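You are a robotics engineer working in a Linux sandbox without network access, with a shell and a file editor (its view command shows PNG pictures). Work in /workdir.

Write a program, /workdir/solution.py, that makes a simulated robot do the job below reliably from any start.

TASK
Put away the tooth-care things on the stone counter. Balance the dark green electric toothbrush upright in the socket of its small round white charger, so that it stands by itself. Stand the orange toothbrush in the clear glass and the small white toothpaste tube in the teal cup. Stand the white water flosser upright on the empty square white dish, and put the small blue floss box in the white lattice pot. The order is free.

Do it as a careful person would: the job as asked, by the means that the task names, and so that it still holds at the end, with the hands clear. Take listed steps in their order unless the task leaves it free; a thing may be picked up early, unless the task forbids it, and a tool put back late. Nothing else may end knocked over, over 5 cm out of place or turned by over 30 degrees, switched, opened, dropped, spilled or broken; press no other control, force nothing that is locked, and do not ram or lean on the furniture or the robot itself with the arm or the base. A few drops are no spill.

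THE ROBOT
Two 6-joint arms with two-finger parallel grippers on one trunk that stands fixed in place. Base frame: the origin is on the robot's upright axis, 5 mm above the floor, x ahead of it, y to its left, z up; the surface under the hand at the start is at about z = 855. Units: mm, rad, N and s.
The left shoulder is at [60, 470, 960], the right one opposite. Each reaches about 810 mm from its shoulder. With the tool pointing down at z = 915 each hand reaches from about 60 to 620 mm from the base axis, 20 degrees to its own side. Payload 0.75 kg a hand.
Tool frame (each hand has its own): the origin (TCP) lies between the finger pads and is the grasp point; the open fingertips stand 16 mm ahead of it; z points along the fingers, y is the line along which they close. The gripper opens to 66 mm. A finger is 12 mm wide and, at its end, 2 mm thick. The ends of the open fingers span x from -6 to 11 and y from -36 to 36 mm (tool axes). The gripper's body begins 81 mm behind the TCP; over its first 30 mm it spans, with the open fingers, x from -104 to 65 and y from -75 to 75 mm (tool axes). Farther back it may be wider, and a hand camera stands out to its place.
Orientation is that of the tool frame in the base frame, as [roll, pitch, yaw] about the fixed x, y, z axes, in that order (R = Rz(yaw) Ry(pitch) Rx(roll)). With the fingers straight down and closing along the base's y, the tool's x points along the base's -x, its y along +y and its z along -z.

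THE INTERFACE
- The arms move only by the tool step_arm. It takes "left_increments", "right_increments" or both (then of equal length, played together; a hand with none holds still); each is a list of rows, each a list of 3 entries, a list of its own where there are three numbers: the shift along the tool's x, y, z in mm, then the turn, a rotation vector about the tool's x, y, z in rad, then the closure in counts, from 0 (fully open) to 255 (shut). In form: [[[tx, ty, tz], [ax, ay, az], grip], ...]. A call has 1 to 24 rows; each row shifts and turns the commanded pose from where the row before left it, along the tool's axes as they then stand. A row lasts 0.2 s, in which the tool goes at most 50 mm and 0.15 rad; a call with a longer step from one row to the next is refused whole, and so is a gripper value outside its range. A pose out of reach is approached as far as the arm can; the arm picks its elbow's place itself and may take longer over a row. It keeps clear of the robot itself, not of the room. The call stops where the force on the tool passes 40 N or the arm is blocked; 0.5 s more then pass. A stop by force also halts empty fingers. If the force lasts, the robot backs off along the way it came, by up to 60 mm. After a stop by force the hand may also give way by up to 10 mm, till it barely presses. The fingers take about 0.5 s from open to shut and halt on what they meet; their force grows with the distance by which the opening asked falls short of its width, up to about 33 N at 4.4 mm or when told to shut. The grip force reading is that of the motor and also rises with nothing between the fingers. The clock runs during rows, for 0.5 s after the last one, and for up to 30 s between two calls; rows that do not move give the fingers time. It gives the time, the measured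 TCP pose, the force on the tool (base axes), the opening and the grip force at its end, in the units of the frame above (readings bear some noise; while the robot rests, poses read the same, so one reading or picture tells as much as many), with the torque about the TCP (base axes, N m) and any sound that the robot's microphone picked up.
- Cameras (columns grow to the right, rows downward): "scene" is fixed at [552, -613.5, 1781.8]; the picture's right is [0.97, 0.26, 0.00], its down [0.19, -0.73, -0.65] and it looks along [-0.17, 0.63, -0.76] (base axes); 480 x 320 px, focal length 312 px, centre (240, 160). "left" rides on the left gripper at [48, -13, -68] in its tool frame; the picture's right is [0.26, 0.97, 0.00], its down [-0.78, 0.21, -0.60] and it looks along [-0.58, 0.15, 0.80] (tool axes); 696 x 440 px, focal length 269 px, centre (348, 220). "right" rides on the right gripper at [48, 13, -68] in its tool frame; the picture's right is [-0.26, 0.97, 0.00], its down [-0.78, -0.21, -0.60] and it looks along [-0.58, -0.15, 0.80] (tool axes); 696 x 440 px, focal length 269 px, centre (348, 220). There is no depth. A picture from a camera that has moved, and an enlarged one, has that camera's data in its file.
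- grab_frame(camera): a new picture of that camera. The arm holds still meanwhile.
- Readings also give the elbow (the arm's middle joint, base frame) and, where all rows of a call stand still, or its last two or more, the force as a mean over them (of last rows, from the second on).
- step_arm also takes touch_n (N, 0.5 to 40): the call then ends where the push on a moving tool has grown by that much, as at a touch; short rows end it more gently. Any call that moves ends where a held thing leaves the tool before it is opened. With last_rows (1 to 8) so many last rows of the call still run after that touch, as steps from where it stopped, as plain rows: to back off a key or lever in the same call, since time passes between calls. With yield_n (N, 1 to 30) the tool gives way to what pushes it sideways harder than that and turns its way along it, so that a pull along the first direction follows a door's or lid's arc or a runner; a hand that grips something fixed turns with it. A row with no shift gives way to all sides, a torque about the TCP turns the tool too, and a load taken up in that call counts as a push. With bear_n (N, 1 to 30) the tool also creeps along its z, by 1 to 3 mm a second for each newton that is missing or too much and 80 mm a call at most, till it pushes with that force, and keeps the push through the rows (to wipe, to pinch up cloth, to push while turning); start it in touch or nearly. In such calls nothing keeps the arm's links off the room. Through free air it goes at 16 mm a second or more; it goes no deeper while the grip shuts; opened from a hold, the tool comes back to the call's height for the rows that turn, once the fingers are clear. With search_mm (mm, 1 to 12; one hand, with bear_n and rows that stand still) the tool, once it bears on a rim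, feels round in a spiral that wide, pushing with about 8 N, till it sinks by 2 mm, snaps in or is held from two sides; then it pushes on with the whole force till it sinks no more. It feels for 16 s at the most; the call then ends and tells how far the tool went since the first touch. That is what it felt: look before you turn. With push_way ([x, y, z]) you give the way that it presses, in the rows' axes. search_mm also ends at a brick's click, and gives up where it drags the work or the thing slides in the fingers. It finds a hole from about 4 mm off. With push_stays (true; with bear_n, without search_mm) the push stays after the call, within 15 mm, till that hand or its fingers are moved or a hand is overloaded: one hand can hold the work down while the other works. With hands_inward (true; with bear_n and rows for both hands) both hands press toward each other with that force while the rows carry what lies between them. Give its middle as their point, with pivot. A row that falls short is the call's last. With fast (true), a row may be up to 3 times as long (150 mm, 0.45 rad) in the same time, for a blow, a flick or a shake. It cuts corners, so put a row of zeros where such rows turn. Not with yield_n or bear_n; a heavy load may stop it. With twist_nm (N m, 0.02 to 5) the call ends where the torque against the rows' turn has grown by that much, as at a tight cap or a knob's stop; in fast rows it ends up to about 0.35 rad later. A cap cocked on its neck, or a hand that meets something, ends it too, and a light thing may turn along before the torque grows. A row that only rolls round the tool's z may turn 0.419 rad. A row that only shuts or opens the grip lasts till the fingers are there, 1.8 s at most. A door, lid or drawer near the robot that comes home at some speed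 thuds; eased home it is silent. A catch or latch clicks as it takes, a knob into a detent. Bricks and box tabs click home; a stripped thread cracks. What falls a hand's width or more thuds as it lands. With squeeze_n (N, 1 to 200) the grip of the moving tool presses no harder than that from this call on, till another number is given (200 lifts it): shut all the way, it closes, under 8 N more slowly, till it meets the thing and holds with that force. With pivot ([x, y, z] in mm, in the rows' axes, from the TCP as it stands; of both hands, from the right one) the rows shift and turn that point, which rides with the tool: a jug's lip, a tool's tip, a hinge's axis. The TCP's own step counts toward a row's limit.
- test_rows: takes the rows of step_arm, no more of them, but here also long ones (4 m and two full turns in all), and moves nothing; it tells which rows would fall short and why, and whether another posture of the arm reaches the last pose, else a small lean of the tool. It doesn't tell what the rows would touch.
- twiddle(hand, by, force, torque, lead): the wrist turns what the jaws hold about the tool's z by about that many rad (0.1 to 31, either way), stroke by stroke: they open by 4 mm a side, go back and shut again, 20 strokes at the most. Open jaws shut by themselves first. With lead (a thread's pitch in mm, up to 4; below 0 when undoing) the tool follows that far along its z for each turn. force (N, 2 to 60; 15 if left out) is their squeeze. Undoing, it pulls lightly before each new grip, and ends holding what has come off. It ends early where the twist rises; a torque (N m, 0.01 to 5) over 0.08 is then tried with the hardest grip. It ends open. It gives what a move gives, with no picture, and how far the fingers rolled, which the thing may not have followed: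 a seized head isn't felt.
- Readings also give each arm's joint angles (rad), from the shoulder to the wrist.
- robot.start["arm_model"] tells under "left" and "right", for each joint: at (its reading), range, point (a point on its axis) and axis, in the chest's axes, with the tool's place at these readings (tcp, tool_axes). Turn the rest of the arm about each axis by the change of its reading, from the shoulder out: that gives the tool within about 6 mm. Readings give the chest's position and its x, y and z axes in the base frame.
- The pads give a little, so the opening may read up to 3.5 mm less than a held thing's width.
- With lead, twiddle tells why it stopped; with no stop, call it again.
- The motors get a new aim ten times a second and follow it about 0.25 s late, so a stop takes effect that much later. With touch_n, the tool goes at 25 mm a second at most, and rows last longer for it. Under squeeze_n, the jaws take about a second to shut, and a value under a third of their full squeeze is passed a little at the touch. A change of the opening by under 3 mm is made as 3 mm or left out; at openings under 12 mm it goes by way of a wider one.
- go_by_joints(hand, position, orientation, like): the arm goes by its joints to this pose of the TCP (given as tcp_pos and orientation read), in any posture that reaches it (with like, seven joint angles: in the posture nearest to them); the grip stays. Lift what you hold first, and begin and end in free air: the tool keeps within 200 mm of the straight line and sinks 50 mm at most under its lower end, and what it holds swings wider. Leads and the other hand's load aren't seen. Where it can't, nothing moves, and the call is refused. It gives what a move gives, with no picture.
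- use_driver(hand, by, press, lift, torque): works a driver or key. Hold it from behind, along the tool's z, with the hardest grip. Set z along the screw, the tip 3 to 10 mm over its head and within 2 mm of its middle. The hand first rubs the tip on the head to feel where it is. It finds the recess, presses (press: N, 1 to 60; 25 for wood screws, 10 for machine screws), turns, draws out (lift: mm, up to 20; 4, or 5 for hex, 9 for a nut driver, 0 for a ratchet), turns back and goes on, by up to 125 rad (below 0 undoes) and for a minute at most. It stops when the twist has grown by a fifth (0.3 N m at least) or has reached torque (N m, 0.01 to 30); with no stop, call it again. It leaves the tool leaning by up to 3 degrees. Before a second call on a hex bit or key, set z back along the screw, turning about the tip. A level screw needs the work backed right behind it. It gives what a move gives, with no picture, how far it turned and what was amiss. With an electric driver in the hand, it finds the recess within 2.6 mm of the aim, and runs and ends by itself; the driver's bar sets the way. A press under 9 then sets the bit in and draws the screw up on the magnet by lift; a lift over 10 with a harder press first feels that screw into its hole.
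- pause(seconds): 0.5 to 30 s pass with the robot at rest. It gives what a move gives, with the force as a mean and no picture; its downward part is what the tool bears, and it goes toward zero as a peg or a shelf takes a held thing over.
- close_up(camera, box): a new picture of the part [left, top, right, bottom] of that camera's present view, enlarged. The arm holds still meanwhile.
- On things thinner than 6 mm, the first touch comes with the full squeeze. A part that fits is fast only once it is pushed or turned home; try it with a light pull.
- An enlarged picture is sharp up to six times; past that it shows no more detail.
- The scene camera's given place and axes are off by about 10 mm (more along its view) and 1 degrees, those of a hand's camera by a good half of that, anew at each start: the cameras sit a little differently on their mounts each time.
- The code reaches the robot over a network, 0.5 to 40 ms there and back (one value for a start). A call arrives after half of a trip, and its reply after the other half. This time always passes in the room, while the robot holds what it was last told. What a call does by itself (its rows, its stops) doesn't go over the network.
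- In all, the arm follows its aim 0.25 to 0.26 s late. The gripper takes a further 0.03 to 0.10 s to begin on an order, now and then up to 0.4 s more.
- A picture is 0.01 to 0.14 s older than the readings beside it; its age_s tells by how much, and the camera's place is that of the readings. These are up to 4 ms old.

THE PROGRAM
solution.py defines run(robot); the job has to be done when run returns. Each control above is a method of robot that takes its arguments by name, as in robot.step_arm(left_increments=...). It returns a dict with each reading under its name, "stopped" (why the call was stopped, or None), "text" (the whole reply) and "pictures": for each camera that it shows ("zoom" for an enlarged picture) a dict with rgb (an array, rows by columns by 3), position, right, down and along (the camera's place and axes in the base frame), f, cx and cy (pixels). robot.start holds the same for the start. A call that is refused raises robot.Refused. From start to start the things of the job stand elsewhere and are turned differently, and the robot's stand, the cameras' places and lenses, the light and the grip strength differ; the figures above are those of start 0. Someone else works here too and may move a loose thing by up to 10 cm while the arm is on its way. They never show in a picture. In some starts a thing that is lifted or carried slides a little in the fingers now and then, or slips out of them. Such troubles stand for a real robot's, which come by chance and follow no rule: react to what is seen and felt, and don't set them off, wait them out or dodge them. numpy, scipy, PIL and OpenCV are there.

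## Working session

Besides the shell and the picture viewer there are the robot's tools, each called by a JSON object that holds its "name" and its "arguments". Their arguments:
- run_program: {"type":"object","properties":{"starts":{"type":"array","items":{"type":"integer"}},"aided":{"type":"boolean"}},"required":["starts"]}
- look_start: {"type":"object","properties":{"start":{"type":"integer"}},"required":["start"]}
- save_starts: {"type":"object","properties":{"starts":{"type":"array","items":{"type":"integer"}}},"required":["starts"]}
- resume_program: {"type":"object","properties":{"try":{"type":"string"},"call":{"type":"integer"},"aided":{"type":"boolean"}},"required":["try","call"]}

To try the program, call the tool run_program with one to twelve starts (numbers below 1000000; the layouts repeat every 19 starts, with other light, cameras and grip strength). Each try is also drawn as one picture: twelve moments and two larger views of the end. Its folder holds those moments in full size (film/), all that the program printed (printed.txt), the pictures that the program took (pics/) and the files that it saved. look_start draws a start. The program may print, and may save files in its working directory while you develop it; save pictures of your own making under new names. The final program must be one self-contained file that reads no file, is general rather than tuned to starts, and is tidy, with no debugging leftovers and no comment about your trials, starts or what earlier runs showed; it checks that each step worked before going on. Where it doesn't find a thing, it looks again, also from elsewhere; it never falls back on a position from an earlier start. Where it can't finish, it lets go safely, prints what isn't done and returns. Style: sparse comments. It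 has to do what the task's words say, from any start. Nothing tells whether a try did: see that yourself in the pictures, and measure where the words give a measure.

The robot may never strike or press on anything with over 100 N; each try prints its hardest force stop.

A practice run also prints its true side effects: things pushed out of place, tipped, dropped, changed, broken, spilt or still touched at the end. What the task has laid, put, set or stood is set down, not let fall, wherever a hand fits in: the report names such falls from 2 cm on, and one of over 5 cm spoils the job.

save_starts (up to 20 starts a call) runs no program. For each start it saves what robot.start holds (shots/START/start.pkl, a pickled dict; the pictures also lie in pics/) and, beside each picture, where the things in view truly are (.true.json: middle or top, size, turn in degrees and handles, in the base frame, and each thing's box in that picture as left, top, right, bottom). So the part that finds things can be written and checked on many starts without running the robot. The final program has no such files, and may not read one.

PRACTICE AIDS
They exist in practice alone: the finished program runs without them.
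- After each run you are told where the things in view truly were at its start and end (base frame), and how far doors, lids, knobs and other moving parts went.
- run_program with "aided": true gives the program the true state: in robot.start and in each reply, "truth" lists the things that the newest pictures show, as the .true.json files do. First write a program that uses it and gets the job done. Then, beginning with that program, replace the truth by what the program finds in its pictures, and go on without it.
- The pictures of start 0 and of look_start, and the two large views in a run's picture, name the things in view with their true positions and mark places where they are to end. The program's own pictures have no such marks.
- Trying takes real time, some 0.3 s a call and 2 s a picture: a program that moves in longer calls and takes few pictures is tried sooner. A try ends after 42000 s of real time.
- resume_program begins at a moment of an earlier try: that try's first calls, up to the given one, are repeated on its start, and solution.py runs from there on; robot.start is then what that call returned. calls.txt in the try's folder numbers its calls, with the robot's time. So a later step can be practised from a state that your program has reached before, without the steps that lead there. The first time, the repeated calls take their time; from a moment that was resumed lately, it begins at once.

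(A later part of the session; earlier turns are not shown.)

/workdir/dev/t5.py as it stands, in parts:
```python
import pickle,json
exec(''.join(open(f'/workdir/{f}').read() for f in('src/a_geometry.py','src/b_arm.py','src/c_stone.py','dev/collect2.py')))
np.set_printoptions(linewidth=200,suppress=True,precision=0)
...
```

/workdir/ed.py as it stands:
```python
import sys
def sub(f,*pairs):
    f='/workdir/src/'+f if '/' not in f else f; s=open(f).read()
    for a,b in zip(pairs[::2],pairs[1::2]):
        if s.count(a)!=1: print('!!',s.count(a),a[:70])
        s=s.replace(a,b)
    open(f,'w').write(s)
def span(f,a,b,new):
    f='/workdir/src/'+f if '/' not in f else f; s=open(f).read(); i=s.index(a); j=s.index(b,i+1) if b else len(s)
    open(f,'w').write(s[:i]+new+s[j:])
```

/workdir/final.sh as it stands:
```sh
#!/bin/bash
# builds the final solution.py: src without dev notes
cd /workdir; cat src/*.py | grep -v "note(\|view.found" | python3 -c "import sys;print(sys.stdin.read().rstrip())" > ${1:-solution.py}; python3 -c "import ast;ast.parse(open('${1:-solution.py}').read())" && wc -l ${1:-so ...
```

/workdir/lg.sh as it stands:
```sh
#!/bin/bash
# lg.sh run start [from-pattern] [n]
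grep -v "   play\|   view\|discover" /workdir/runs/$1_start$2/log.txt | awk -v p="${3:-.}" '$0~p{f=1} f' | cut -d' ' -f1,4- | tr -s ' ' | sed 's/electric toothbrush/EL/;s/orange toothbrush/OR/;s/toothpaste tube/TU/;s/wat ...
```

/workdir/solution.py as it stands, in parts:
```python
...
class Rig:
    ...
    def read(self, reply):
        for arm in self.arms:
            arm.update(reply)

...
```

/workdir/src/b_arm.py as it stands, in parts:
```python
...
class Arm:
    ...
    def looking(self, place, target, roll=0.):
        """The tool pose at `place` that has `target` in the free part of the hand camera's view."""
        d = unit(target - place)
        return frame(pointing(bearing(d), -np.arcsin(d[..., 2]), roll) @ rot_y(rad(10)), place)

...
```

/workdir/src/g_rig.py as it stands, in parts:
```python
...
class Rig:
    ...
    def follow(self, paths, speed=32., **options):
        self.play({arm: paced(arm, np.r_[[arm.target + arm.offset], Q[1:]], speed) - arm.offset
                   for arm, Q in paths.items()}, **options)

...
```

{"name": "run_program", "arguments": {"starts": [239,1005,1006,1007,1008,1009,1010,1011,1012,1013,1014,1015]}}

```text
start 239: the program ran to its end; ended at 376 s after 532 calls; force stops 0; side effects: none; picture: runs/023_start239/film.png
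truly, at the start (base frame, mm): electric toothbrush middle [568.0, 38.0, 970.0], turned 86.0 degrees; toothbrush charger top [693.0, 99.0, 871.0], turned -94.0 degrees; toothbrush middle [471.0, 48.0, 864.0], turned 86.0 degrees; tooth glass middle [479.0, 203.0, 909.0], turned -97.0 degrees; toothpaste tube middle [420.0, 315.0, 902.0], turned -143.0 degrees; rinsing cup middle [620.0, 351.0, 909.0], turned 168.0 degrees; water flosser middle [500.0, -307.0, 976.0], turned -25.0 degrees; tablet dish middle [549.0, -116.0, 863.0], turned -14.0 degrees; dental floss box middle [523.0, 332.0, 866.0], turned 148.0 degrees; lattice pot middle [627.0, 461.0, 900.0], turned -92.0 degrees; blue dental floss lid middle [524.0, 333.0, 875.0], turned to -0.0 degrees (shut 0.0, open 120.0); make-up brush middle [606.0, -417.0, 874.0], turned 88.0 degrees
truly, at the end (base frame, mm): electric toothbrush middle [693.0, 101.0, 982.0], turned 76.0 degrees; toothbrush charger top [693.0, 100.0, 871.0], turned -95.0 degrees; toothbrush middle [500.0, 202.0, 944.0], turned 2.0 degrees; tooth glass middle [479.0, 203.0, 909.0], turned -97.0 degrees; toothpaste tube middle [632.0, 353.0, 906.0], turned -179.0 degrees; rinsing cup middle [620.0, 351.0, 909.0], turned 168.0 degrees; water flosser middle [550.0, -119.0, 980.0], turned -31.0 degrees; tablet dish middle [549.0, -116.0, 863.0], turned -14.0 degrees; dental floss box middle [627.0, 458.0, 869.0], turned -105.0 degrees; lattice pot middle [627.0, 460.0, 900.0], turned -92.0 degrees; blue dental floss lid middle [627.0, 459.0, 879.0], turned to -0.0 degrees (shut 0.0, open 120.0); polishing cloth middle [572.0, 609.0, 865.0], its own corners [[693.0, 547.0, 862.0], [692.0, 551.0, 868.0], [452.0, 555.0, 868.0], [452.0, 551.0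, 862.0]], 52% lying open; make-up brush middle [606.0, -417.0, 874.0], turned 88.0 degrees
truly, parts that move: blue dental floss lid turns from 0 (shut) to 120 (open) degrees: -0 at the start, -0 to -0 on the way, -0 at the end; brush head turns from -40 (shut) to 40 (open) degrees: -40 at the start, -40 to -40 on the way, -40 at the end; electric toothbrush button slides from 0 (shut) to 2 (open) mm: -0 at the start, -0 to -0 on the way, -0 at the end; water flosser button slides from 0 (shut) to 3 (open) mm: -0 at the start, -0 to -0 on the way, -0 at the end; pill crusher lever turns from 0 (shut) to 80 (open) degrees: 0 at the start, 0 to 0 on the way, 0 at the end; facial steamer switch turns from -8 (shut) to 8 (open) degrees: -8 at the start, -8 to -8 on the way, -8 at the end; basin cupboard right door turns from 0 (shut) to 95 (open) degrees: 16 at the start, 16 to 16 on the way, 16 at the end; counter stop valve turns from 0 (shut) to 90 (open) degrees: 90 at the start, 90 to 90 on the way, 90 at the end

start 1005: the program ran to its end; ended at 358 s after 546 calls; force stops 0; side effects: none; picture: runs/023_start1005/film.png
truly, at the start (base frame, mm): electric toothbrush middle [515.0, 1.0, 961.0], turned 89.0 degrees; toothbrush charger top [636.0, 70.0, 862.0], turned -91.0 degrees; toothbrush middle [418.0, 4.0, 855.0], turned 89.0 degrees; tooth glass middle [537.0, 74.0, 900.0], turned 87.0 degrees; toothpaste tube middle [402.0, 210.0, 893.0], turned 51.0 degrees; rinsing cup middle [519.0, 168.0, 900.0], turned 4.0 degrees; water flosser middle [504.0, -318.0, 967.0], turned -149.0 degrees; tablet dish middle [514.0, -139.0, 854.0], turned 89.0 degrees; dental floss box middle [402.0, 420.0, 857.0], turned 155.0 degrees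; lattice pot middle [536.0, 337.0, 890.0], turned -163.0 degrees; brush head middle [525.0, 1.0, 1063.0], turned to -40.0 degrees (shut -40.0, open 40.0); blue dental floss lid middle [402.0, 418.0, 874.0], turned to 21.3 degrees (shut 0.0, open 120.0)
truly, at the end (base frame, mm): electric toothbrush middle [634.0, 70.0, 973.0], turned 75.0 degrees; toothbrush charger top [634.0, 70.0, 862.0], turned -90.0 degrees; toothbrush middle [540.0, 94.0, 936.0], turned 89.0 degrees; tooth glass middle [537.0, 74.0, 900.0], turned 87.0 degrees; toothpaste tube middle [527.0, 168.0, 897.0], turned 0.0 degrees; rinsing cup middle [519.0, 168.0, 900.0], turned 4.0 degrees; water flosser middle [513.0, -141.0, 971.0], turned -111.0 degrees; tablet dish middle [514.0, -139.0, 854.0], turned 89.0 degrees; dental floss box middle [538.0, 319.0, 877.0], turned -171.0 degrees; lattice pot middle [535.0, 337.0, 890.0], turned -164.0 degrees; polishing cloth middle [481.0, 571.0, 856.0], its own corners [[606.0, 518.0, 853.0], [605.0, 522.0, 859.0], [365.0, 510.0, 859.0], [365.0, 505.0, 853.0]], 52% lying open; blue dental floss lid middle [535.0, 335.0, 879.0], turned to 19.8 degrees (shut 0.0, open 120.0); make-up brush middle [588.0, -450.0, 865.0], turned 91.0 degrees; water flosser button middle [524.0, -145.0, 979.0], slid to -0.0 (shut 0.0, open 3.0); wax disc middle [657.0, -476.0, 861.0], turned 89.0 degrees; wax disc middle [656.0, -524.0, 861.0], turned 89.0 degrees
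truly, parts that move: brush head turns from -40 (shut) to 40 (open) degrees: -40 at the start, -40 to -40 on the way, -40 at the end; blue dental floss lid turns from 0 (shut) to 120 (open) degrees: 21.3 at the start, 19.8 to 21.3 on the way, 19.8 at the end; water flosser button slides from 0 (shut) to 3 (open) mm: -0 at the start, -0 to -0 on the way, -0 at the end; electric toothbrush button slides from 0 (shut) to 2 (open) mm: -0 at the start, -0 to -0 on the way, -0 at the end; pill crusher lever turns from 0 (shut) to 80 (open) degrees: 0 at the start, 0 to 0 on the way, 0 at the end; facial steamer switch turns from -8 (shut) to 8 (open) degrees: -8 at the start, -8 to -8 on the way, -8 at the end

start 1006: the program ran to its end; ended at 383 s after 499 calls; force stops 0; side effects: none; picture: runs/023_start1006/film.png
truly, at the start (base frame, mm): electric toothbrush middle [550.0, -9.0, 972.0], turned 90.0 degrees; toothbrush charger top [670.0, 60.0, 873.0], turned -89.0 degrees; toothbrush middle [452.0, -7.0, 866.0], turned 90.0 degrees; tooth glass middle [558.0, 82.0, 912.0], turned -124.0 degrees; toothpaste tube middle [451.0, 309.0, 905.0], turned 46.0 degrees; rinsing cup middle [465.0, 189.0, 912.0], turned 166.0 degrees; water flosser middle [498.0, -314.0, 979.0], turned -52.0 degrees; tablet dish middle [549.0, -149.0, 865.0], turned 90.0 degrees; dental floss box middle [461.0, 383.0, 868.0], turned -128.0 degrees; lattice pot middle [587.0, 411.0, 904.0], turned -60.0 degrees; blue dental floss lid middle [463.0, 382.0, 887.0], turned to 22.5 degrees (shut 0.0, open 120.0); make-up brush middle [620.0, -460.0, 876.0], turned 92.0 degrees
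truly, at the end (base frame, mm): electric toothbrush middle [669.0, 60.0, 984.0], turned 49.0 degrees; toothbrush charger top [669.0, 60.0, 873.0], turned -89.0 degrees; toothbrush middle [579.0, 82.0, 946.0], turned 4.0 degrees; tooth glass middle [558.0, 82.0, 912.0], turned -124.0 degrees; toothpaste tube middle [466.0, 190.0, 909.0], turned 28.0 degrees; rinsing cup middle [465.0, 189.0, 912.0], turned 166.0 degrees; water flosser middle [549.0, -151.0, 983.0], turned -30.0 degrees; tablet dish middle [549.0, -149.0, 865.0], turned 90.0 degrees; dental floss box middle [592.0, 415.0, 894.0], turned 120.0 degrees; lattice pot middle [587.0, 411.0, 904.0], turned -60.0 degrees; polishing cloth middle [513.0, 560.0, 867.0], its own corners [[638.0, 507.0, 865.0], [637.0, 511.0, 870.0], [397.0, 498.0, 870.0], [398.0, 494.0, 865.0]], 52% lying open; blue dental floss lid middle [577.0, 407.0, 885.0], turned to 22.5 degrees (shut 0.0, open 120.0); make-up brush middle [620.0, -460.0, 876.0], turned 92.0 degrees; water flosser button middle [554.0, -141.0, 990.0], slid to -0.0 (shut 0.0, open 3.0)
truly, parts that move: blue dental floss lid turns from 0 (shut) to 120 (open) degrees: 22.5 at the start, 22.5 to 22.5 on the way, 22.5 at the end; water flosser button slides from 0 (shut) to 3 (open) mm: -0 at the start, -0 to -0 on the way, -0 at the end; brush head turns from -40 (shut) to 40 (open) degrees: -40 at the start, -40 to -40 on the way, -40 at the end; electric toothbrush button slides from 0 (shut) to 2 (open) mm: -0 at the start, -0 to -0 on the way, -0 at the end; pill crusher lever turns from 0 (shut) to 80 (open) degrees: 0 at the start, 0 to 0 on the way, 0 at the end; ultrasonic cleaner lid turns from 0 (shut) to 100 (open) degrees: -0 at the start, -0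 to -0 on the way, -0 at the end; counter stop valve turns from 0 (shut) to 90 (open) degrees: 90 at the start, 90 to 90 on the way, 90 at the end; facial steamer switch turns from -8 (shut) to 8 (open) degrees: -8 at the start, -8 to -8 on the way, -8 at the end

start 1007: the program ran to its end; ended at 364 s after 522 calls; force stops 0; side effects: none; picture: runs/023_start1007/film.png
truly, at the start (base frame, mm): electric toothbrush middle [568.0, 121.0, 966.0], turned 83.0 degrees; toothbrush charger top [696.0, 176.0, 867.0], turned -97.0 degrees; toothbrush middle [472.0, 134.0, 860.0], turned 83.0 degrees; tooth glass middle [485.0, 280.0, 905.0], turned -100.0 degrees; toothpaste tube middle [539.0, 360.0, 898.0], turned -3.0 degrees; rinsing cup middle [626.0, 365.0, 905.0], turned 140.0 degrees; water flosser middle [502.0, -266.0, 972.0], turned -104.0 degrees; tablet dish middle [550.0, -36.0, 859.0], turned -89.0 degrees; dental floss box middle [484.0, 442.0, 862.0], turned 88.0 degrees; lattice pot middle [635.0, 478.0, 895.0], turned -14.0 degrees; blue dental floss lid middle [484.0, 442.0, 871.0], turned to -0.0 degrees (shut 0.0, open 120.0); nail gel brush middle [592.0, -602.0, 861.0], turned 87.0 degrees; make-up sponge middle [561.0, -674.0, 867.0]; make-up brush middle [592.0, -335.0, 870.0], turned 85.0 degrees
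truly, at the end (base frame, mm): electric toothbrush middle [697.0, 177.0, 978.0], turned 74.0 degrees; toothbrush charger top [698.0, 177.0, 867.0], turned -97.0 degrees; toothbrush middle [500.0, 295.0, 940.0], turned 47.0 degrees; tooth glass middle [485.0, 280.0, 905.0], turned -100.0 degrees; toothpaste tube middle [632.0, 364.0, 902.0], turned 4.0 degrees; rinsing cup middle [626.0, 365.0, 905.0], turned 140.0 degrees; water flosser middle [549.0, -37.0, 976.0], turned -71.0 degrees; tablet dish middle [550.0, -36.0, 859.0], turned -89.0 degrees; dental floss box middle [637.0, 479.0, 865.0], turned -1.0 degrees; lattice pot middle [637.0, 477.0, 895.0], turned -13.0 degrees; blue dental floss lid middle [637.0, 478.0, 874.0], turned to -0.0 degrees (shut 0.0, open 120.0); nail gel brush middle [592.0, -602.0, 861.0], turned 87.0 degrees; make-up sponge middle [561.0, -674.0, 867.0]; make-up brush middle [592.0, -335.0, 870.0], turned 85.0 degrees; wax disc middle [652.0, -416.0, 866.0], turned 83.0 degrees
truly, parts that move: blue dental floss lid turns from 0 (shut) to 120 (open) degrees: -0 at the start, -0 to -0 on the way, -0 at the end; water flosser button slides from 0 (shut) to 3 (open) mm: -0 at the start, -0 to -0 on the way, -0 at the end; brush head turns from -40 (shut) to 40 (open) degrees: -40 at the start, -40 to -40 on the way, -40 at the end; electric toothbrush button slides from 0 (shut) to 2 (open) mm: -0 at the start, -0 to -0 on the way, -0 at the end; pill crusher lever turns from 0 (shut) to 80 (open) degrees: 0 at the start, 0 to 0 on the way, 0 at the end; facial steamer switch turns from -8 (shut) to 8 (open) degrees: -8 at the start, -8 to -8 on the way, -8 at the end

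start 1008: the program ran to its end; ended at 451 s after 662 calls; force stops 0; side effects: none; picture: runs/023_start1008/film.png
truly, at the start (base frame, mm): electric toothbrush middle [577.0, 20.0, 973.0], turned 94.0 degrees; toothbrush charger top [691.0, 99.0, 874.0], turned -86.0 degrees; toothbrush middle [479.0, 15.0, 866.0], turned 94.0 degrees; tooth glass middle [590.0, 115.0, 912.0], turned -171.0 degrees; toothpaste tube middle [384.0, 257.0, 905.0], turned -1.0 degrees; rinsing cup middle [568.0, 222.0, 912.0], turned 1.0 degrees; water flosser middle [442.0, -206.0, 979.0], turned 61.0 degrees; tablet dish middle [580.0, -138.0, 866.0], turned -179.0 degrees; dental floss box middle [480.0, 359.0, 868.0], turned 153.0 degrees; lattice pot middle [579.0, 348.0, 902.0], turned 22.0 degrees; brush head middle [587.0, 21.0, 1075.0], turned to -40.0 degrees (shut -40.0, open 40.0); blue dental floss lid middle [481.0, 359.0, 878.0], turned to -0.0 degrees (shut 0.0, open 120.0)
truly, at the end (base frame, mm): electric toothbrush middle [690.0, 99.0, 985.0], turned 123.0 degrees; toothbrush charger top [690.0, 98.0, 874.0], turned -85.0 degrees; toothbrush middle [593.0, 134.0, 947.0], turned 90.0 degrees; tooth glass middle [590.0, 115.0, 912.0], turned -171.0 degrees; toothpaste tube middle [580.0, 213.0, 909.0], turned -44.0 degrees; rinsing cup middle [568.0, 222.0, 912.0], turned 1.0 degrees; water flosser middle [583.0, -136.0, 983.0], turned 80.0 degrees; tablet dish middle [580.0, -138.0, 866.0], turned -179.0 degrees; dental floss box middle [584.0, 341.0, 891.0], turned -152.0 degrees; lattice pot middle [581.0, 348.0, 902.0], turned 22.0 degrees; polishing cloth middle [493.0, 585.0, 867.0], its own corners [[622.0, 542.0, 865.0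], [620.0, 546.0, 870.0], [382.0, 514.0, 870.0], [384.0, 509.0, 865.0]], 52% lying open; blue dental floss lid middle [580.0, 350.0, 893.0], turned to 0.0 degrees (shut 0.0, open 120.0)
truly, parts that move: brush head turns from -40 (shut) to 40 (open) degrees: -40 at the start, -40 to -40 on the way, -40 at the end; blue dental floss lid turns from 0 (shut) to 120 (open) degrees: -0 at the start, -0 to -0 on the way, 0 at the end; water flosser button slides from 0 (shut) to 3 (open) mm: -0 at the start, -0 to -0 on the way, -0 at the end; electric toothbrush button slides from 0 (shut) to 2 (open) mm: -0 at the start, -0 to -0 on the way, -0 at the end; pill crusher lever turns from 0 (shut) to 80 (open) degrees: 0 at the start, 0 to 0 on the way, 0 at the end; facial steamer switch turns from -8 (shut) to 8 (open) degrees: -8 at the start, -8 to -8 on the way, -8 at the end; dental top drawer slides from 0 (shut) to 380 (open) mm: 0 at the start, 0 to 0 on the way, 0 at the end; basin cupboard right door turns from 0 (shut) to 95 (open) degrees: 13.9 at the start, 13.9 to 13.9 on the way, 13.9 at the end

start 1009: the program ran to its end; ended at 398 s after 532 calls; force stops 0; side effects: none; picture: runs/023_start1009/film.png
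truly, at the start (base frame, mm): electric toothbrush middle [524.0, -44.0, 965.0], turned 87.0 degrees; toothbrush charger top [648.0, 19.0, 866.0], turned -93.0 degrees; toothbrush middle [427.0, -37.0, 859.0], turned 87.0 degrees; tooth glass middle [551.0, 42.0, 904.0], turned 146.0 degrees; toothpaste tube middle [411.0, 164.0, 897.0], turned 69.0 degrees; rinsing cup middle [527.0, 156.0, 904.0], turned 106.0 degrees; water flosser middle [543.0, -342.0, 971.0], turned -143.0 degrees; tablet dish middle [510.0, -163.0, 858.0], turned -74.0 degrees; dental floss box middle [374.0, 286.0, 861.0], turned -110.0 degrees; lattice pot middle [548.0, 303.0, 897.0], turned 56.0 degrees; brush head middle [534.0, -45.0, 1067.0], turned to -40.0 degrees (shut -40.0, open 40.0); blue dental floss lid middle [373.0, 286.0, 870.0], turned to -0.0 degrees (shut 0.0, open 120.0)
truly, at the end (base frame, mm): electric toothbrush middle [647.0, 18.0, 977.0], turned 66.0 degrees; toothbrush charger top [647.0, 18.0, 866.0], turned -93.0 degrees; toothbrush middle [566.0, 55.0, 939.0], turned 46.0 degrees; tooth glass middle [551.0, 42.0, 904.0], turned 146.0 degrees; toothpaste tube middle [534.0, 148.0, 901.0], turned 138.0 degrees; rinsing cup middle [527.0, 156.0, 904.0], turned 106.0 degrees; water flosser middle [508.0, -161.0, 975.0], turned -120.0 degrees; tablet dish middle [510.0, -163.0, 858.0], turned -74.0 degrees; dental floss box middle [554.0, 302.0, 865.0], turned 17.0 degrees; lattice pot middle [549.0, 302.0, 897.0], turned 56.0 degrees; polishing cloth middle [515.0, 526.0, 860.0], its own corners [[637.0, 467.0, 857.0], [636.0, 471.0, 863.0], [396.0, 470.0, 863.0], [397.0, 465.0, 857.0]], 52% lying open; make-up brush middle [577.0, -498.0, 869.0], turned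 89.0 degrees; water flosser button middle [517.0, -167.0, 983.0], slid to -0.0 (shut 0.0, open 3.0); blue dental floss lid middle [554.0, 302.0, 874.0], turned to -0.0 degrees (shut 0.0, open 120.0); gold ring middle [635.0, -406.0, 861.0], turned 87.0 degrees; wax disc middle [644.0, -528.0, 865.0], turned 87.0 degrees
truly, parts that move: brush head turns from -40 (shut) to 40 (open) degrees: -40 at the start, -40 to -40 on the way, -40 at the end; blue dental floss lid turns from 0 (shut) to 120 (open) degrees: -0 at the start, -0 to -0 on the way, -0 at the end; water flosser button slides from 0 (shut) to 3 (open) mm: -0 at the start, -0 to -0 on the way, -0 at the end; electric toothbrush button slides from 0 (shut) to 2 (open) mm: -0 at the start, -0 to -0 on the way, -0 at the end; pill crusher lever turns from 0 (shut) to 80 (open) degrees: 0 at the start, 0 to 0 on the way, 0 at the end; counter stop valve turns from 0 (shut) to 90 (open) degrees: 90 at the start, 90 to 90 on the way, 90 at the end; facial steamer switch turns from -8 (shut) to 8 (open) degrees: -8 at the start, -8 to -8 on the way, -8 at the end

start 1010: the program ran to its end; ended at 470 s after 762 calls; force stops 0; side effects: none; picture: runs/023_start1010/film.png
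truly, at the start (base frame, mm): electric toothbrush middle [520.0, -148.0, 971.0], turned 87.0 degrees; toothbrush charger top [643.0, -85.0, 872.0], turned -93.0 degrees; toothbrush middle [423.0, -141.0, 865.0], turned 87.0 degrees; tooth glass middle [539.0, -70.0, 910.0], turned 83.0 degrees; toothpaste tube middle [371.0, 59.0, 904.0], turned 8.0 degrees; rinsing cup middle [485.0, 36.0, 910.0], turned -105.0 degrees; water flosser middle [512.0, -430.0, 977.0], turned -38.0 degrees; tablet dish middle [506.0, -270.0, 864.0], turned 1.0 degrees; dental floss box middle [445.0, 292.0, 867.0], turned 179.0 degrees; lattice pot middle [438.0, 169.0, 902.0], turned 28.0 degrees; brush head middle [530.0, -149.0, 1073.0], turned to -40.0 degrees (shut -40.0, open 40.0); blue dental floss lid middle [445.0, 290.0, 883.0], turned to 18.8 degrees (shut 0.0, open 120.0); toothbrush charger middle [643.0, -85.0, 874.0], turned -93.0 degrees; pill crusher lever middle [717.0, -279.0, 990.0], turned to 0.0 degrees (shut 0.0, open 80.0)
truly, at the end (base frame, mm): electric toothbrush middle [644.0, -84.0, 983.0], turned 60.0 degrees; toothbrush charger top [644.0, -84.0, 872.0], turned -94.0 degrees; toothbrush middle [561.0, -70.0, 945.0], turned -3.0 degrees; tooth glass middle [539.0, -70.0, 910.0], turned 83.0 degrees; toothpaste tube middle [496.0, 35.0, 908.0], turned -15.0 degrees; rinsing cup middle [485.0, 36.0, 910.0], turned -105.0 degrees; water flosser middle [511.0, -276.0, 981.0], turned 1.0 degrees; tablet dish middle [506.0, -270.0, 864.0], turned 1.0 degrees; dental floss box middle [455.0, 170.0, 887.0], turned 107.0 degrees; lattice pot middle [438.0, 168.0, 902.0], turned 27.0 degrees; water flosser button middle [510.0, -265.0, 989.0], slid to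 -0.0 (shut 0.0, open 3.0); counter stop valve middle [496.0, 701.0, 960.0], turned to 90.0 degrees (shut 0.0, open 90.0); polishing cloth middle [511.0, 422.0, 866.0], its own corners [[633.0, 364.0, 863.0], [632.0, 368.0, 869.0], [392.0, 367.0, 869.0], [393.0, 362.0, 863.0]], 52% lying open; make-up brush middle [572.0, -602.0, 875.0], turned 89.0 degrees; gold ring middle [630.0, -510.0, 867.0], turned 87.0 degrees; blue dental floss lid middle [439.0, 166.0, 887.0], turned to 18.4 degrees (shut 0.0, open 120.0)
truly, parts that move: brush head turns from -40 (shut) to 40 (open) degrees: -40 at the start, -40 to -40 on the way, -40 at the end; blue dental floss lid turns from 0 (shut) to 120 (open) degrees: 18.8 at the start, 18.4 to 18.8 on the way, 18.4 at the end; pill crusher lever turns from 0 (shut) to 80 (open) degrees: 0 at the start, 0 to 0 on the way, 0 at the end; electric toothbrush button slides from 0 (shut) to 2 (open) mm: -0 at the start, -0 to -0 on the way, -0 at the end; counter stop valve turns from 0 (shut) to 90 (open) degrees: 90 at the start, 90 to 90 on the way, 90 at the end; water flosser button slides from 0 (shut) to 3 (open) mm: -0 at the start, -0 to -0 on the way, -0 at the end; facial steamer switch turns from -8 (shut) to 8 (open) degrees: -8 at the start, -8 to -8 on the way, -8 at the end; dental top drawer slides from 0 (shut) to 380 (open) mm: 0 at the start, 0 to 0 on the way, 0 at the end

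start 1011: the program ran to its end; ended at 449 s after 569 calls; force stops 0; side effects: none; picture: runs/023_start1011/film.png
truly, at the start (base frame, mm): electric toothbrush middle [544.0, 13.0, 973.0], turned 90.0 degrees; toothbrush charger top [664.0, 82.0, 874.0], turned -90.0 degrees; toothbrush middle [446.0, 15.0, 867.0], turned 90.0 degrees; tooth glass middle [541.0, 104.0, 912.0], turned 115.0 degrees; toothpaste tube middle [446.0, 353.0, 906.0], turned 119.0 degrees; rinsing cup middle [582.0, 277.0, 912.0], turned 114.0 degrees; water flosser middle [399.0, -223.0, 980.0], turned 31.0 degrees; tablet dish middle [544.0, -127.0, 866.0], turned 90.0 degrees; dental floss box middle [443.0, 270.0, 869.0], turned 2.0 degrees; lattice pot middle [591.0, 417.0, 903.0], turned 171.0 degrees; water flosser button middle [393.0, -213.0, 987.0], slid to -0.0 (shut 0.0, open 3.0); blue dental floss lid middle [443.0, 269.0, 879.0], turned to -0.0 degrees (shut 0.0, open 120.0)
truly, at the end (base frame, mm): electric toothbrush middle [663.0, 83.0, 985.0], turned 47.0 degrees; toothbrush charger top [663.0, 83.0, 874.0], turned -91.0 degrees; toothbrush middle [557.0, 115.0, 948.0], turned 42.0 degrees; tooth glass middle [541.0, 104.0, 912.0], turned 115.0 degrees; toothpaste tube middle [591.0, 275.0, 910.0], turned -180.0 degrees; rinsing cup middle [582.0, 277.0, 912.0], turned 114.0 degrees; water flosser middle [546.0, -129.0, 984.0], turned 69.0 degrees; tablet dish middle [544.0, -127.0, 866.0], turned 90.0 degrees; dental floss box middle [603.0, 411.0, 891.0], turned -106.0 degrees; lattice pot middle [591.0, 416.0, 903.0], turned 171.0 degrees; polishing cloth middle [505.0, 582.0, 868.0], its own corners [[631.0, 530.0, 865.0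], [630.0, 534.0, 871.0], [390.0, 520.0, 871.0], [391.0, 516.0, 866.0]], 52% lying open; blue dental floss lid middle [594.0, 414.0, 893.0], turned to 0.0 degrees (shut 0.0, open 120.0); make-up brush middle [615.0, -438.0, 878.0], turned 92.0 degrees; water flosser button middle [535.0, -125.0, 991.0], slid to -0.0 (shut 0.0, open 3.0)
truly, parts that move: water flosser button slides from 0 (shut) to 3 (open) mm: -0 at the start, -0 to -0 on the way, -0 at the end; blue dental floss lid turns from 0 (shut) to 120 (open) degrees: -0 at the start, -0 to -0 on the way, 0 at the end; brush head turns from -40 (shut) to 40 (open) degrees: -40 at the start, -40 to -40 on the way, -40 at the end; electric toothbrush button slides from 0 (shut) to 2 (open) mm: -0 at the start, -0 to -0 on the way, -0 at the end; pill crusher lever turns from 0 (shut) to 80 (open) degrees: 0 at the start, 0 to 0 on the way, 0 at the end; facial steamer switch turns from -8 (shut) to 8 (open) degrees: -8 at the start, -8 to -8 on the way, -8 at the end; counter stop valve turns from 0 (shut) to 90 (open) degrees: 90 at the start, 90 to 90 on the way, 90 at the end; dental top drawer slides from 0 (shut) to 380 (open) mm: 0 at the start, 0 to 0 on the way, 0 at the end

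start 1012: the program ran to its end; ended at 398 s after 553 calls; force stops 0; side effects: none; picture: runs/023_start1012/film.png
truly, at the start (base frame, mm): electric toothbrush middle [513.0, -149.0, 975.0], turned 88.0 degrees; toothbrush charger top [635.0, -82.0, 876.0], turned -92.0 degrees; toothbrush middle [416.0, -144.0, 869.0], turned 88.0 degrees; tooth glass middle [550.0, -69.0, 914.0], turned -5.0 degrees; toothpaste tube middle [450.0, 151.0, 907.0], turned -108.0 degrees; rinsing cup middle [527.0, 60.0, 914.0], turned 106.0 degrees; water flosser middle [344.0, -329.0, 981.0], turned 25.0 degrees; tablet dish middle [502.0, -293.0, 868.0], turned -165.0 degrees; dental floss box middle [371.0, 294.0, 870.0], turned -146.0 degrees; lattice pot middle [540.0, 236.0, 904.0], turned -90.0 degrees; brush head middle [523.0, -149.0, 1077.0], turned to -40.0 degrees (shut -40.0, open 40.0); blue dental floss lid middle [371.0, 294.0, 884.0], turned to 10.5 degrees (shut 0.0, open 120.0)
truly, at the end (base frame, mm): electric toothbrush middle [636.0, -80.0, 987.0], turned 69.0 degrees; toothbrush charger top [636.0, -80.0, 876.0], turned -94.0 degrees; toothbrush middle [566.0, -54.0, 948.0], turned 46.0 degrees; tooth glass middle [550.0, -69.0, 914.0], turned -5.0 degrees; toothpaste tube middle [537.0, 51.0, 911.0], turned -45.0 degrees; rinsing cup middle [527.0, 60.0, 914.0], turned 106.0 degrees; water flosser middle [504.0, -291.0, 985.0], turned 40.0 degrees; tablet dish middle [502.0, -293.0, 868.0], turned -165.0 degrees; dental floss box middle [550.0, 236.0, 891.0], turned 109.0 degrees; lattice pot middle [537.0, 237.0, 904.0], turned -90.0 degrees; water flosser button middle [496.0, -282.0, 993.0], slid to -0.0 (shut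 0.0, open 3.0); counter stop valve middle [466.0, 699.0, 964.0], turned to 90.0 degrees (shut 0.0, open 90.0); polishing cloth middle [489.0, 421.0, 869.0], its own corners [[613.0, 365.0, 867.0], [612.0, 369.0, 873.0], [372.0, 362.0, 873.0], [372.0, 357.0, 867.0]], 52% lying open; make-up brush middle [578.0, -601.0, 879.0], turned 90.0 degrees; blue dental floss lid middle [537.0, 232.0, 891.0], turned to 9.4 degrees (shut 0.0, open 120.0); gold ring middle [633.0, -508.0, 871.0], turned 89.0 degrees
truly, parts that move: brush head turns from -40 (shut) to 40 (open) degrees: -40 at the start, -40 to -40 on the way, -40 at the end; blue dental floss lid turns from 0 (shut) to 120 (open) degrees: 10.5 at the start, 9.4 to 10.5 on the way, 9.4 at the end; water flosser button slides from 0 (shut) to 3 (open) mm: -0 at the start, -0 to -0 on the way, -0 at the end; electric toothbrush button slides from 0 (shut) to 2 (open) mm: -0 at the start, -0 to -0 on the way, -0 at the end; pill crusher lever turns from 0 (shut) to 80 (open) degrees: 0 at the start, 0 to 0 on the way, 0 at the end; counter stop valve turns from 0 (shut) to 90 (open) degrees: 90 at the start, 90 to 90 on the way, 90 at the end; facial steamer switch turns from -8 (shut) to 8 (open) degrees: -8 at the start, -8 to -8 on the way, -8 at the end; dental top drawer slides from 0 (shut) to 380 (open) mm: 0 at the start, 0 to 0 on the way, 0 at the end

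start 1013: the program ran to its end; ended at 398 s after 546 calls; force stops 0; side effects: none; picture: runs/023_start1013/film.png
truly, at the start (base frame, mm): electric toothbrush middle [505.0, 13.0, 965.0], turned 88.0 degrees; toothbrush charger top [627.0, 80.0, 866.0], turned -92.0 degrees; toothbrush middle [408.0, 18.0, 859.0], turned 88.0 degrees; tooth glass middle [529.0, 108.0, 904.0], turned 178.0 degrees; toothpaste tube middle [483.0, 295.0, 898.0], turned -30.0 degrees; rinsing cup middle [483.0, 207.0, 904.0], turned 138.0 degrees; water flosser middle [419.0, -331.0, 971.0], turned -77.0 degrees; tablet dish middle [492.0, -91.0, 858.0], turned 92.0 degrees; dental floss box middle [410.0, 382.0, 861.0], turned -19.0 degrees; lattice pot middle [508.0, 370.0, 896.0], turned -97.0 degrees; blue dental floss lid middle [410.0, 383.0, 876.0], turned to 14.9 degrees (shut 0.0, open 120.0); make-up brush middle [566.0, -439.0, 870.0], turned 90.0 degrees; wax disc middle [639.0, -467.0, 865.0], turned 88.0 degrees; wax disc middle [637.0, -514.0, 865.0], turned 88.0 degrees
truly, at the end (base frame, mm): electric toothbrush middle [628.0, 80.0, 977.0], turned 75.0 degrees; toothbrush charger top [628.0, 80.0, 866.0], turned -92.0 degrees; toothbrush middle [543.0, 122.0, 939.0], turned 46.0 degrees; tooth glass middle [529.0, 107.0, 904.0], turned 178.0 degrees; toothpaste tube middle [483.0, 208.0, 902.0], turned -35.0 degrees; rinsing cup middle [483.0, 207.0, 904.0], turned 138.0 degrees; water flosser middle [492.0, -92.0, 975.0], turned -72.0 degrees; tablet dish middle [492.0, -90.0, 858.0], turned 92.0 degrees; dental floss box middle [508.0, 359.0, 882.0], turned 32.0 degrees; lattice pot middle [509.0, 369.0, 896.0], turned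 -97.0 degrees; blue dental floss lid middle [500.0, 372.0, 882.0], turned to 14.9 degrees (shut 0.0, open 120.0); polishing cloth middle [480.0, 583.0, 860.0], its own corners [[604.0, 528.0, 857.0], [603.0, 532.0, 863.0], [363.0, 524.0, 863.0], [364.0, 519.0, 857.0]], 52% lying open; make-up brush middle [566.0, -439.0, 870.0], turned 90.0 degrees; wax disc middle [639.0, -467.0, 865.0], turned 88.0 degrees; wax disc middle [637.0, -514.0, 865.0], turned 88.0 degrees; gold ring middle [626.0, -345.0, 861.0], turned 89.0 degrees
truly, parts that move: blue dental floss lid turns from 0 (shut) to 120 (open) degrees: 14.9 at the start, 14.8 to 14.9 on the way, 14.9 at the end; water flosser button slides from 0 (shut) to 3 (open) mm: -0 at the start, -0 to -0 on the way, -0 at the end; brush head turns from -40 (shut) to 40 (open) degrees: -40 at the start, -40 to -40 on the way, -40 at the end; electric toothbrush button slides from 0 (shut) to 2 (open) mm: -0 at the start, -0 to -0 on the way, -0 at the end; pill crusher lever turns from 0 (shut) to 80 (open) degrees: 0 at the start, 0 to 0 on the way, 0 at the end; facial steamer switch turns from -8 (shut) to 8 (open) degrees: -8 at the start, -8 to -8 on the way, -8 at the end
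floss box: it is not where it was

start 1014: the program ran to its end; ended at 370 s after 499 calls; force stops 0; side effects: none; picture: runs/023_start1014/film.png
truly, at the start (base frame, mm): electric toothbrush middle [489.0, -4.0, 966.0], turned 93.0 degrees; toothbrush charger top [605.0, 72.0, 867.0], turned -87.0 degrees; toothbrush middle [391.0, -7.0, 860.0], turned 93.0 degrees; tooth glass middle [423.0, 166.0, 905.0], turned -53.0 degrees; toothpaste tube middle [328.0, 127.0, 899.0], turned 82.0 degrees; rinsing cup middle [532.0, 206.0, 905.0], turned 114.0 degrees; water flosser middle [452.0, -297.0, 973.0], turned -60.0 degrees; tablet dish middle [474.0, -87.0, 859.0], turned -178.0 degrees; dental floss box middle [398.0, 430.0, 861.0], turned 142.0 degrees; lattice pot middle [441.0, 319.0, 896.0], turned 82.0 degrees; brush head middle [499.0, -3.0, 1068.0], turned to -40.0 degrees (shut -40.0, open 40.0); blue dental floss lid middle [398.0, 431.0, 870.0], turned to -0.0 degrees (shut 0.0, open 120.0); pill crusher lever middle [698.0, -113.0, 985.0], turned to 0.0 degrees (shut 0.0, open 80.0); toothbrush charger middle [605.0, 72.0, 869.0], turned -87.0 degrees
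truly, at the end (base frame, mm): electric toothbrush middle [605.0, 74.0, 978.0], turned 126.0 degrees; toothbrush charger top [605.0, 73.0, 867.0], turned -87.0 degrees; toothbrush middle [437.0, 181.0, 940.0], turned 48.0 degrees; tooth glass middle [423.0, 166.0, 905.0], turned -53.0 degrees; toothpaste tube middle [533.0, 194.0, 903.0], turned 90.0 degrees; rinsing cup middle [532.0, 206.0, 905.0], turned 114.0 degrees; water flosser middle [477.0, -89.0, 977.0], turned -19.0 degrees; tablet dish middle [474.0, -87.0, 859.0], turned -178.0 degrees; dental floss box middle [441.0, 320.0, 865.0], turned 138.0 degrees; lattice pot middle [441.0, 320.0, 896.0], turned 82.0 degrees; polishing cloth middle [419.0, 563.0, 861.0], its own corners [[547.0, 517.0, 858.0], [546.0, 521.0, 864.0], [307.0, 495.0, 864.0], [308.0, 490.0, 859.0]], 52% lying open; blue dental floss lid middle [442.0, 320.0, 874.0], turned to -0.0 degrees (shut 0.0, open 120.0); make-up brush middle [584.0, -450.0, 871.0], turned 95.0 degrees; wax disc middle [659.0, -471.0, 866.0], turned 93.0 degrees
truly, parts that move: brush head turns from -40 (shut) to 40 (open) degrees: -40 at the start, -40 to -40 on the way, -40 at the end; blue dental floss lid turns from 0 (shut) to 120 (open) degrees: -0 at the start, -0 to -0 on the way, -0 at the end; pill crusher lever turns from 0 (shut) to 80 (open) degrees: 0 at the start, 0 to 0 on the way, 0 at the end; electric toothbrush button slides from 0 (shut) to 2 (open) mm: -0 at the start, -0 to -0 on the way, -0 at the end; water flosser button slides from 0 (shut) to 3 (open) mm: -0 at the start, -0 to -0 on the way, -0 at the end; facial steamer switch turns from -8 (shut) to 8 (open) degrees: -8 at the start, -8 to -8 on the way, -8 at the end; counter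 stop valve turns from 0 (shut) to 90 (open) degrees: 90 at the start, 90 to 90 on the way, 90 at the end

start 1015: the program ran to its end; ended at 379 s after 523 calls; force stops 0; side effects: none; picture: runs/023_start1015/film.png
truly, at the start (base frame, mm): electric toothbrush middle [547.0, -5.0, 971.0], turned 89.0 degrees; toothbrush charger top [668.0, 63.0, 872.0], turned -91.0 degrees; toothbrush middle [450.0, -1.0, 865.0], turned 89.0 degrees; tooth glass middle [572.0, 66.0, 910.0], turned 103.0 degrees; toothpaste tube middle [387.0, 100.0, 903.0], turned -37.0 degrees; rinsing cup middle [554.0, 181.0, 910.0], turned -25.0 degrees; water flosser middle [566.0, -279.0, 977.0], turned 10.0 degrees; tablet dish middle [545.0, -145.0, 864.0], turned 89.0 degrees; dental floss box middle [399.0, 358.0, 866.0], turned 172.0 degrees; lattice pot middle [554.0, 387.0, 902.0], turned -159.0 degrees; brush head middle [557.0, -5.0, 1073.0], turned to -40.0 degrees (shut -40.0, open 40.0); blue dental floss lid middle [399.0, 359.0, 875.0], turned to -0.0 degrees (shut 0.0, open 120.0); water flosser button middle [564.0, -268.0, 985.0], slid to -0.0 (shut 0.0, open 3.0)
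truly, at the end (base frame, mm): electric toothbrush middle [667.0, 63.0, 983.0], turned 67.0 degrees; toothbrush charger top [667.0, 63.0, 872.0], turned -91.0 degrees; toothbrush middle [575.0, 84.0, 946.0], turned 87.0 degrees; tooth glass middle [572.0, 66.0, 910.0], turned 103.0 degrees; toothpaste tube middle [566.0, 183.0, 907.0], turned -2.0 degrees; rinsing cup middle [554.0, 181.0, 910.0], turned -25.0 degrees; water flosser middle [546.0, -146.0, 981.0], turned 0.0 degrees; tablet dish middle [545.0, -145.0, 864.0], turned 89.0 degrees; dental floss box middle [554.0, 388.0, 870.0], turned -139.0 degrees; lattice pot middle [556.0, 387.0, 902.0], turned -159.0 degrees; polishing cloth middle [516.0, 565.0, 866.0], its own corners [[641.0, 511.0, 863.0], [640.0, 515.0, 869.0], [400.0, 504.0, 869.0], [400.0, 500.0, 863.0]], 52% lying open; blue dental floss lid middle [554.0, 388.0, 879.0], turned to -0.0 degrees (shut 0.0, open 120.0); make-up brush middle [613.0, -457.0, 876.0], turned 91.0 degrees; water flosser button middle [546.0, -135.0, 989.0], slid to -0.0 (shut 0.0, open 3.0)
truly, parts that move: brush head turns from -40 (shut) to 40 (open) degrees: -40 at the start, -40 to -40 on the way, -40 at the end; blue dental floss lid turns from 0 (shut) to 120 (open) degrees: -0 at the start, -0 to -0 on the way, -0 at the end; water flosser button slides from 0 (shut) to 3 (open) mm: -0 at the start, -0 to -0 on the way, -0 at the end; electric toothbrush button slides from 0 (shut) to 2 (open) mm: -0 at the start, -0 to -0 on the way, -0 at the end; pill crusher lever turns from 0 (shut) to 80 (open) degrees: 0 at the start, 0 to 0 on the way, 0 at the end; facial steamer switch turns from -8 (shut) to 8 (open) degrees: -8 at the start, -8 to -8 on the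 way, -8 at the end; dental top drawer slides from 0 (shut) to 380 (open) mm: 0 at the start, 0 to 0 on the way, 0 at the end
```

```bash
cd /workdir && W=150 ./lg.sh 023 1013 . 200 | grep -n "BOX\|review\|recount" | head -40; grep -c SETBACK runs/023_start*/log.txt; for s in 1008 1010; do echo $s; grep "plan\|gripped\|review" runs/023_start$s/log.txt | cut -c1-110; done
```

```text
3:65 review []
18:144 review []
33:217 review []
34:221 refit #17 BOX [415.4 378.4 869.8] moved [0.2 0.2 -0.1] 0.2° lean 0.0 foot 0.0 0.86 2.37
35:229 refit #18 BOX [407.4 371.9 869.4] moved [-8. -6.5 -0.4] 1.6° lean 0.0 foot -0.4 0.07 2.13
36:229 SETBACK BOX it is not where it was
38:253 refit #20 BOX [415.6 377. 869.7] moved [0.3 -1.5 -0. ] 1.8° lean 0.0 foot 0.0 -0.00 2.17
39:253 mouth BOX 0.00 0.00 0.00 0.00
40:253 find #21 BOX [379.2 287.4 869.8] moved [-36.1 -91.1 0. ] 2.9° lean 0.0 foot 0.1 0.87 0.86
42:253 recount []
43:269 review []
44:273 refit #22 BOX [379.4 287.8 870. ] moved [0.1 0.2 -0.3] 0.2° lean 0.0 foot 0.3 0.88 1.83
45:278 refit #23 BOX [379.2 287.2 869.8] moved [-0.3 -0.6 -0.3] 0.5° lean 0.0 foot 0.0 0.80 1.81
47:288 held #24 BOX [378.7 288.6 894.7] moved [-0.8 0.2 -0.7] 3.4° lean 3.4 foot 23.7 0.82 1.47
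49:295 held #25 BOX [358. 325.4 913.9] moved [0.8 0.8 -0.9] 1.4° lean 18.8 foot 36.6 0.85 1.87
51:302 held #26 BOX [411.4 337.8 974.1] moved [-0. -0.1 0.4] 1.2° lean 71.6 foot 91.9 0.89 1.43
53:309 held #27 BOX [514.7 366.4 982.2] moved [-0.3 -0.2 -0.6] 1.0° lean 90.7 foot 103.7 0.88 1.39
55:316 held #28 BOX [514.6 366.6 945.2] moved [0.1 0.3 0.5] 0.5° lean 89.5 foot 67.4 0.68 1.35
57:324 mouth BOX 0.32
58:341 review []
77:432 review []
102:546 mouth BOX 0.30 0.17 0.09 0.13
105:546 recount []
runs/023_start1005/log.txt:0
runs/023_start1006/log.txt:0
runs/023_start1007/log.txt:0
runs/023_start1008/log.txt:0
runs/023_start1009/log.txt:0
runs/023_start1010/log.txt:0
runs/023_start1011/log.txt:0
runs/023_start1012/log.txt:0
runs/023_start1013/log.txt:1
runs/023_start1014/log.txt:0
runs/023_start1015/log.txt:0
runs/023_start239/log.txt:0
1008
51 46s r447 plan electric toothbrush 12.63 12.63
70 90s r540 review []
84 100s r557 gripped 25.60 26.00
134 137s r639 plan electric toothbrush 6.28 6.28
152 145s r653 review ['toothpaste tube']
153 151s r663 plan electric toothbrush 6.20 6.20
171 157s r677 review []
183 164s r690 gripped 25.90 26.00
278 230s r838 review ['toothpaste tube']
297 239s r855 review []
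312 249s r872 gripped 7.20 7
377 285s r954 review []
390 294s r969 gripped 47.90 46.75
456 330s r1055 review []
471 339s r1071 gripped 5.40 5.94
555 388s r1163 review []
570 398s r1178 gripped 33.50 33.00
1010
66 88s r490 review []
78 97s r504 gripped 25.30 26.00
178 174s r679 plan toothpaste tube 5.94 5.94
194 183s r695 review []
205 191s r709 gripped 8.00 7
264 228s r793 review []
280 244s r815 gripped 44.50 44.22
342 284s r908 review []
354 293s r921 gripped 5.10 5.95
436 344s r1033 review []
450 354s r1048 gripped 33.60 33.00
```

```bash
cd /workdir && rm -rf runs/023_start*/pics && ./final.sh && python3 - <<'E'
import ast,re,collections
s=open('solution.py').read(); t=ast.parse(s)
words=collections.Counter(re.findall(r'[A-Za-z_]\w*',s))
names=set()
for n in ast.walk(t):
    if isinstance(n,(ast.FunctionDef,ast.ClassDef)): names.add(n.name)
    elif isinstance(n,ast.Name) and isinstance(n.ctx,ast.Store): names.add(n.id)
    elif isinstance(n,ast.Attribute) and isinstance(n.ctx,ast.Store): names.add(n.attr)
    elif isinstance(n,ast.arg): names.add(n.arg)
print('once:',[n for n in names if words[n]<2])
loads={n.attr for n in ast.walk(t) if isinstance(n,ast.Attribute) and isinstance(n.ctx,ast.Load)}
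print('attrs never read:',{n.attr for n in ast.walk(t) if isinstance(n,ast.Attribute) and isinstance(n.ctx,ast.Store)}-loads)
for f in ast.walk(t):
    if isinstance(f,ast.FunctionDef):
        st={n.id for n in ast.walk(f) if isinstance(n,ast.Name) and isinstance(n.ctx,ast.Store)}|{a.arg for a in f.args.args}
        ld={n.id for n in ast.walk(f) if isinstance(n,ast.Name) and isinstance(n.ctx,ast.Load)}
        u=st-ld-{'_','self'}
        if u: print(f.name,f.lineno,u)
print('longest',sorted(map(len,s.splitlines()))[-8:])
E
grep -n "#" solution.py | grep -v "^[0-9]*:# ----"; grep -n "open(\|pickle\|note\|truth\|print(" solution.py; grep -n "options\b" solution.py | head -12; grep -n "roll=0" solution.py
```

```text
2099 solution.py
once: []
attrs never read: set()
telling_parts 606 {'rest'}
telling_parts 686 {'rest'}
lookalikes 753 {'z'}
longest [124, 124, 125, 125, 126, 126, 126, 127]
175:STRETCHED = .92  # with a straighter elbow, the friction of the joints reads like a blow
202:        self.errors = np.zeros(18)  # joint offsets, camera mount, base
211:        self.drag = np.zeros(6)  # the way that each joint last went, from -1 to 1
212:        self.trim = np.zeros((2, 6))  # what it was found to lack, going back and going forward
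229:            shift, spin = step[:3, 3].round(1), turn_vector(step[:3, :3]).round(4)  # as the robot rounds them
312:# Of the log chroma less the stone's: hue in degrees, a trapezium of strengths and the slack across; least brightness.
338:    unchanged = None  # the pixels that show what they showed at the start
577:    symmetry = 1  # how many turns about z look alike; 0 for a round thing
581:    faint = 1e-5  # weaker edges cannot be its own
582:    face, face_merit = None, (1, 1)  # points of a telling face, and how like itself it is if plain and if patterned
584:    waists = ()  # where it is taken when it lies, as (x, z, width)
585:    control = None  # a part that the fingers must not press
586:    entry = (0,), (0,)  # heights above its goal, and how far it leans toward the arm at these
587:    leans = (0,)  # how it may come to rest in its holder
588:    shows_at = None  # for a thing that its holder hides, the height at which to look for it
947:            pale = white * sample(view.evidence('pale'), inside)  # warm light can give white the stone's hue
1613:        self.match = {}  # how well each thing's shape matched when it was first found
1848:        thing.face_merit = Thing.face_merit  # should it slip, it may land on any face
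1123:def wide_open(width):
1251:    sunk = room.sunk(T, wide_open(widths))
1263:    costs[ok] += room.crowding(arm, ways[ok, :3], wide_open(widths[ok]), thing)
1821:        arm.closure = closure(wide_open(plan.width))
1822:        self.go(arm, backed(thing.pose @ plan.grasp, APPROACH), wide_open(plan.width))
1833:            T = shifted(T, self.room.sunk(T, wide_open(plan.width)) * UP)
1844:            rig.grip(arm, wide_open(self.plan.width))
1965:        openings = np.linspace(wide_open(self.plan.width), ajar(self.plan.width), 5)
2073:                print(f'{thing.name}: {setback}')
2096:        print(f'Stopped: {setback}')
2099:            print(f'Not done: the {thing.name} is not seen in the {holder.name}.')
1269:    poses, options, ready = seated(goals, holder), [], []
1281:        options += [(least[k] + t, plan, goals[k], ways[k]) for k, t in zip(ok, tight) if t < np.inf]
1282:    for count, (cost, plan, goal, way) in enumerate(sorted(options, key=lambda option: option[0])):
1321:    start, options = thing.pose, []
1330:            options.append(first._replace(cost=first.cost + 4 + (second.cost if second else DEAD_END)))
1331:    return cheapest(options)
1439:    def play(self, postures, **options):
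1448:                reply = self.robot.step_arm(**batch, **options)
1461:    def follow(self, paths, speed=32., **options):
1463:                   for arm, Q in paths.items()}, **options)
1471:    def slide(self, arm, *poses, speed=9., **options):
1478:        self.follow({arm: Q}, speed, **options)
92:def pointing(yaw, pitch, roll=0.):
294:    def looking(self, place, target, roll=0.):
```

```bash
cd /workdir && cat > /tmp/e.py <<'E'
from ed import *
sub('src/g_rig.py',"def follow(self, paths, speed=32., **options):","def follow(self, paths, speed=32.):",
"for arm, Q in paths.items()}, **options)","for arm, Q in paths.items()})",
"def slide(self, arm, *poses, speed=9., **options):","def slide(self, arm, *poses, speed=9.):",
"self.follow({arm: Q}, speed, **options)","self.follow({arm: Q}, speed)")
sub('src/b_arm.py',"def looking(self, place, target, roll=0.):","def looking(self, place, target):","-np.arcsin(d[..., 2]), roll)","-np.arcsin(d[..., 2]))")
E
PYTHONPATH=. python3 /tmp/e.py && ./final.sh && grep -n "\.looking(\|\.follow(\|\.slide(" solution.py | cut -c1-150 && python3 -c "import solution" && cp solution.py /tmp/final_1.py
```

```text
2099 solution.py
1466:        self.follow({arm: joint_line(arm, arm.q, q) for arm, q in goals.items()})
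1478:        self.follow({arm: Q}, speed)
1794:        self.rig.follow({arm: self.way(arm, T, opening)})
1802:        T = np.array([watcher.looking(place, spots.mean(0) + 60 * UP) for place in places])
1834:            rig.slide(arm, backed(T, distance), speed=5 + distance / 5)
1852:        self.rig.slide(self.arm, shifted(self.arm.pose, height * UP))
1892:        self.rig.slide(self.arm, pose @ self.grasp, speed=speed)
1909:            self.rig.follow({self.arm: way[first:last + 1]}, 20.)
1940:        self.rig.slide(self.arm, *[T @ self.grasp for T in way], speed=2.5)
1955:        self.rig.slide(self.arm, self.goal(-2) @ self.grasp, speed=3.)
1972:        rig.slide(arm, *way_out(arm.pose, depth_in(self.plan.holder, arm.pose)), speed=6.)
1979:            self.rig.slide(self.arm, self.goal(rise(self.thing, self.goal(), self.plan.holder)) @ self.grasp)
2005:        self.rig.slide(self.arm, T, speed=3.)
2028:                return rig.follow({arm: way})
2029:            rig.slide(arm, shifted(arm.pose, 50 * unit(UP - .5 * arm.pose[:3, 2])))
```

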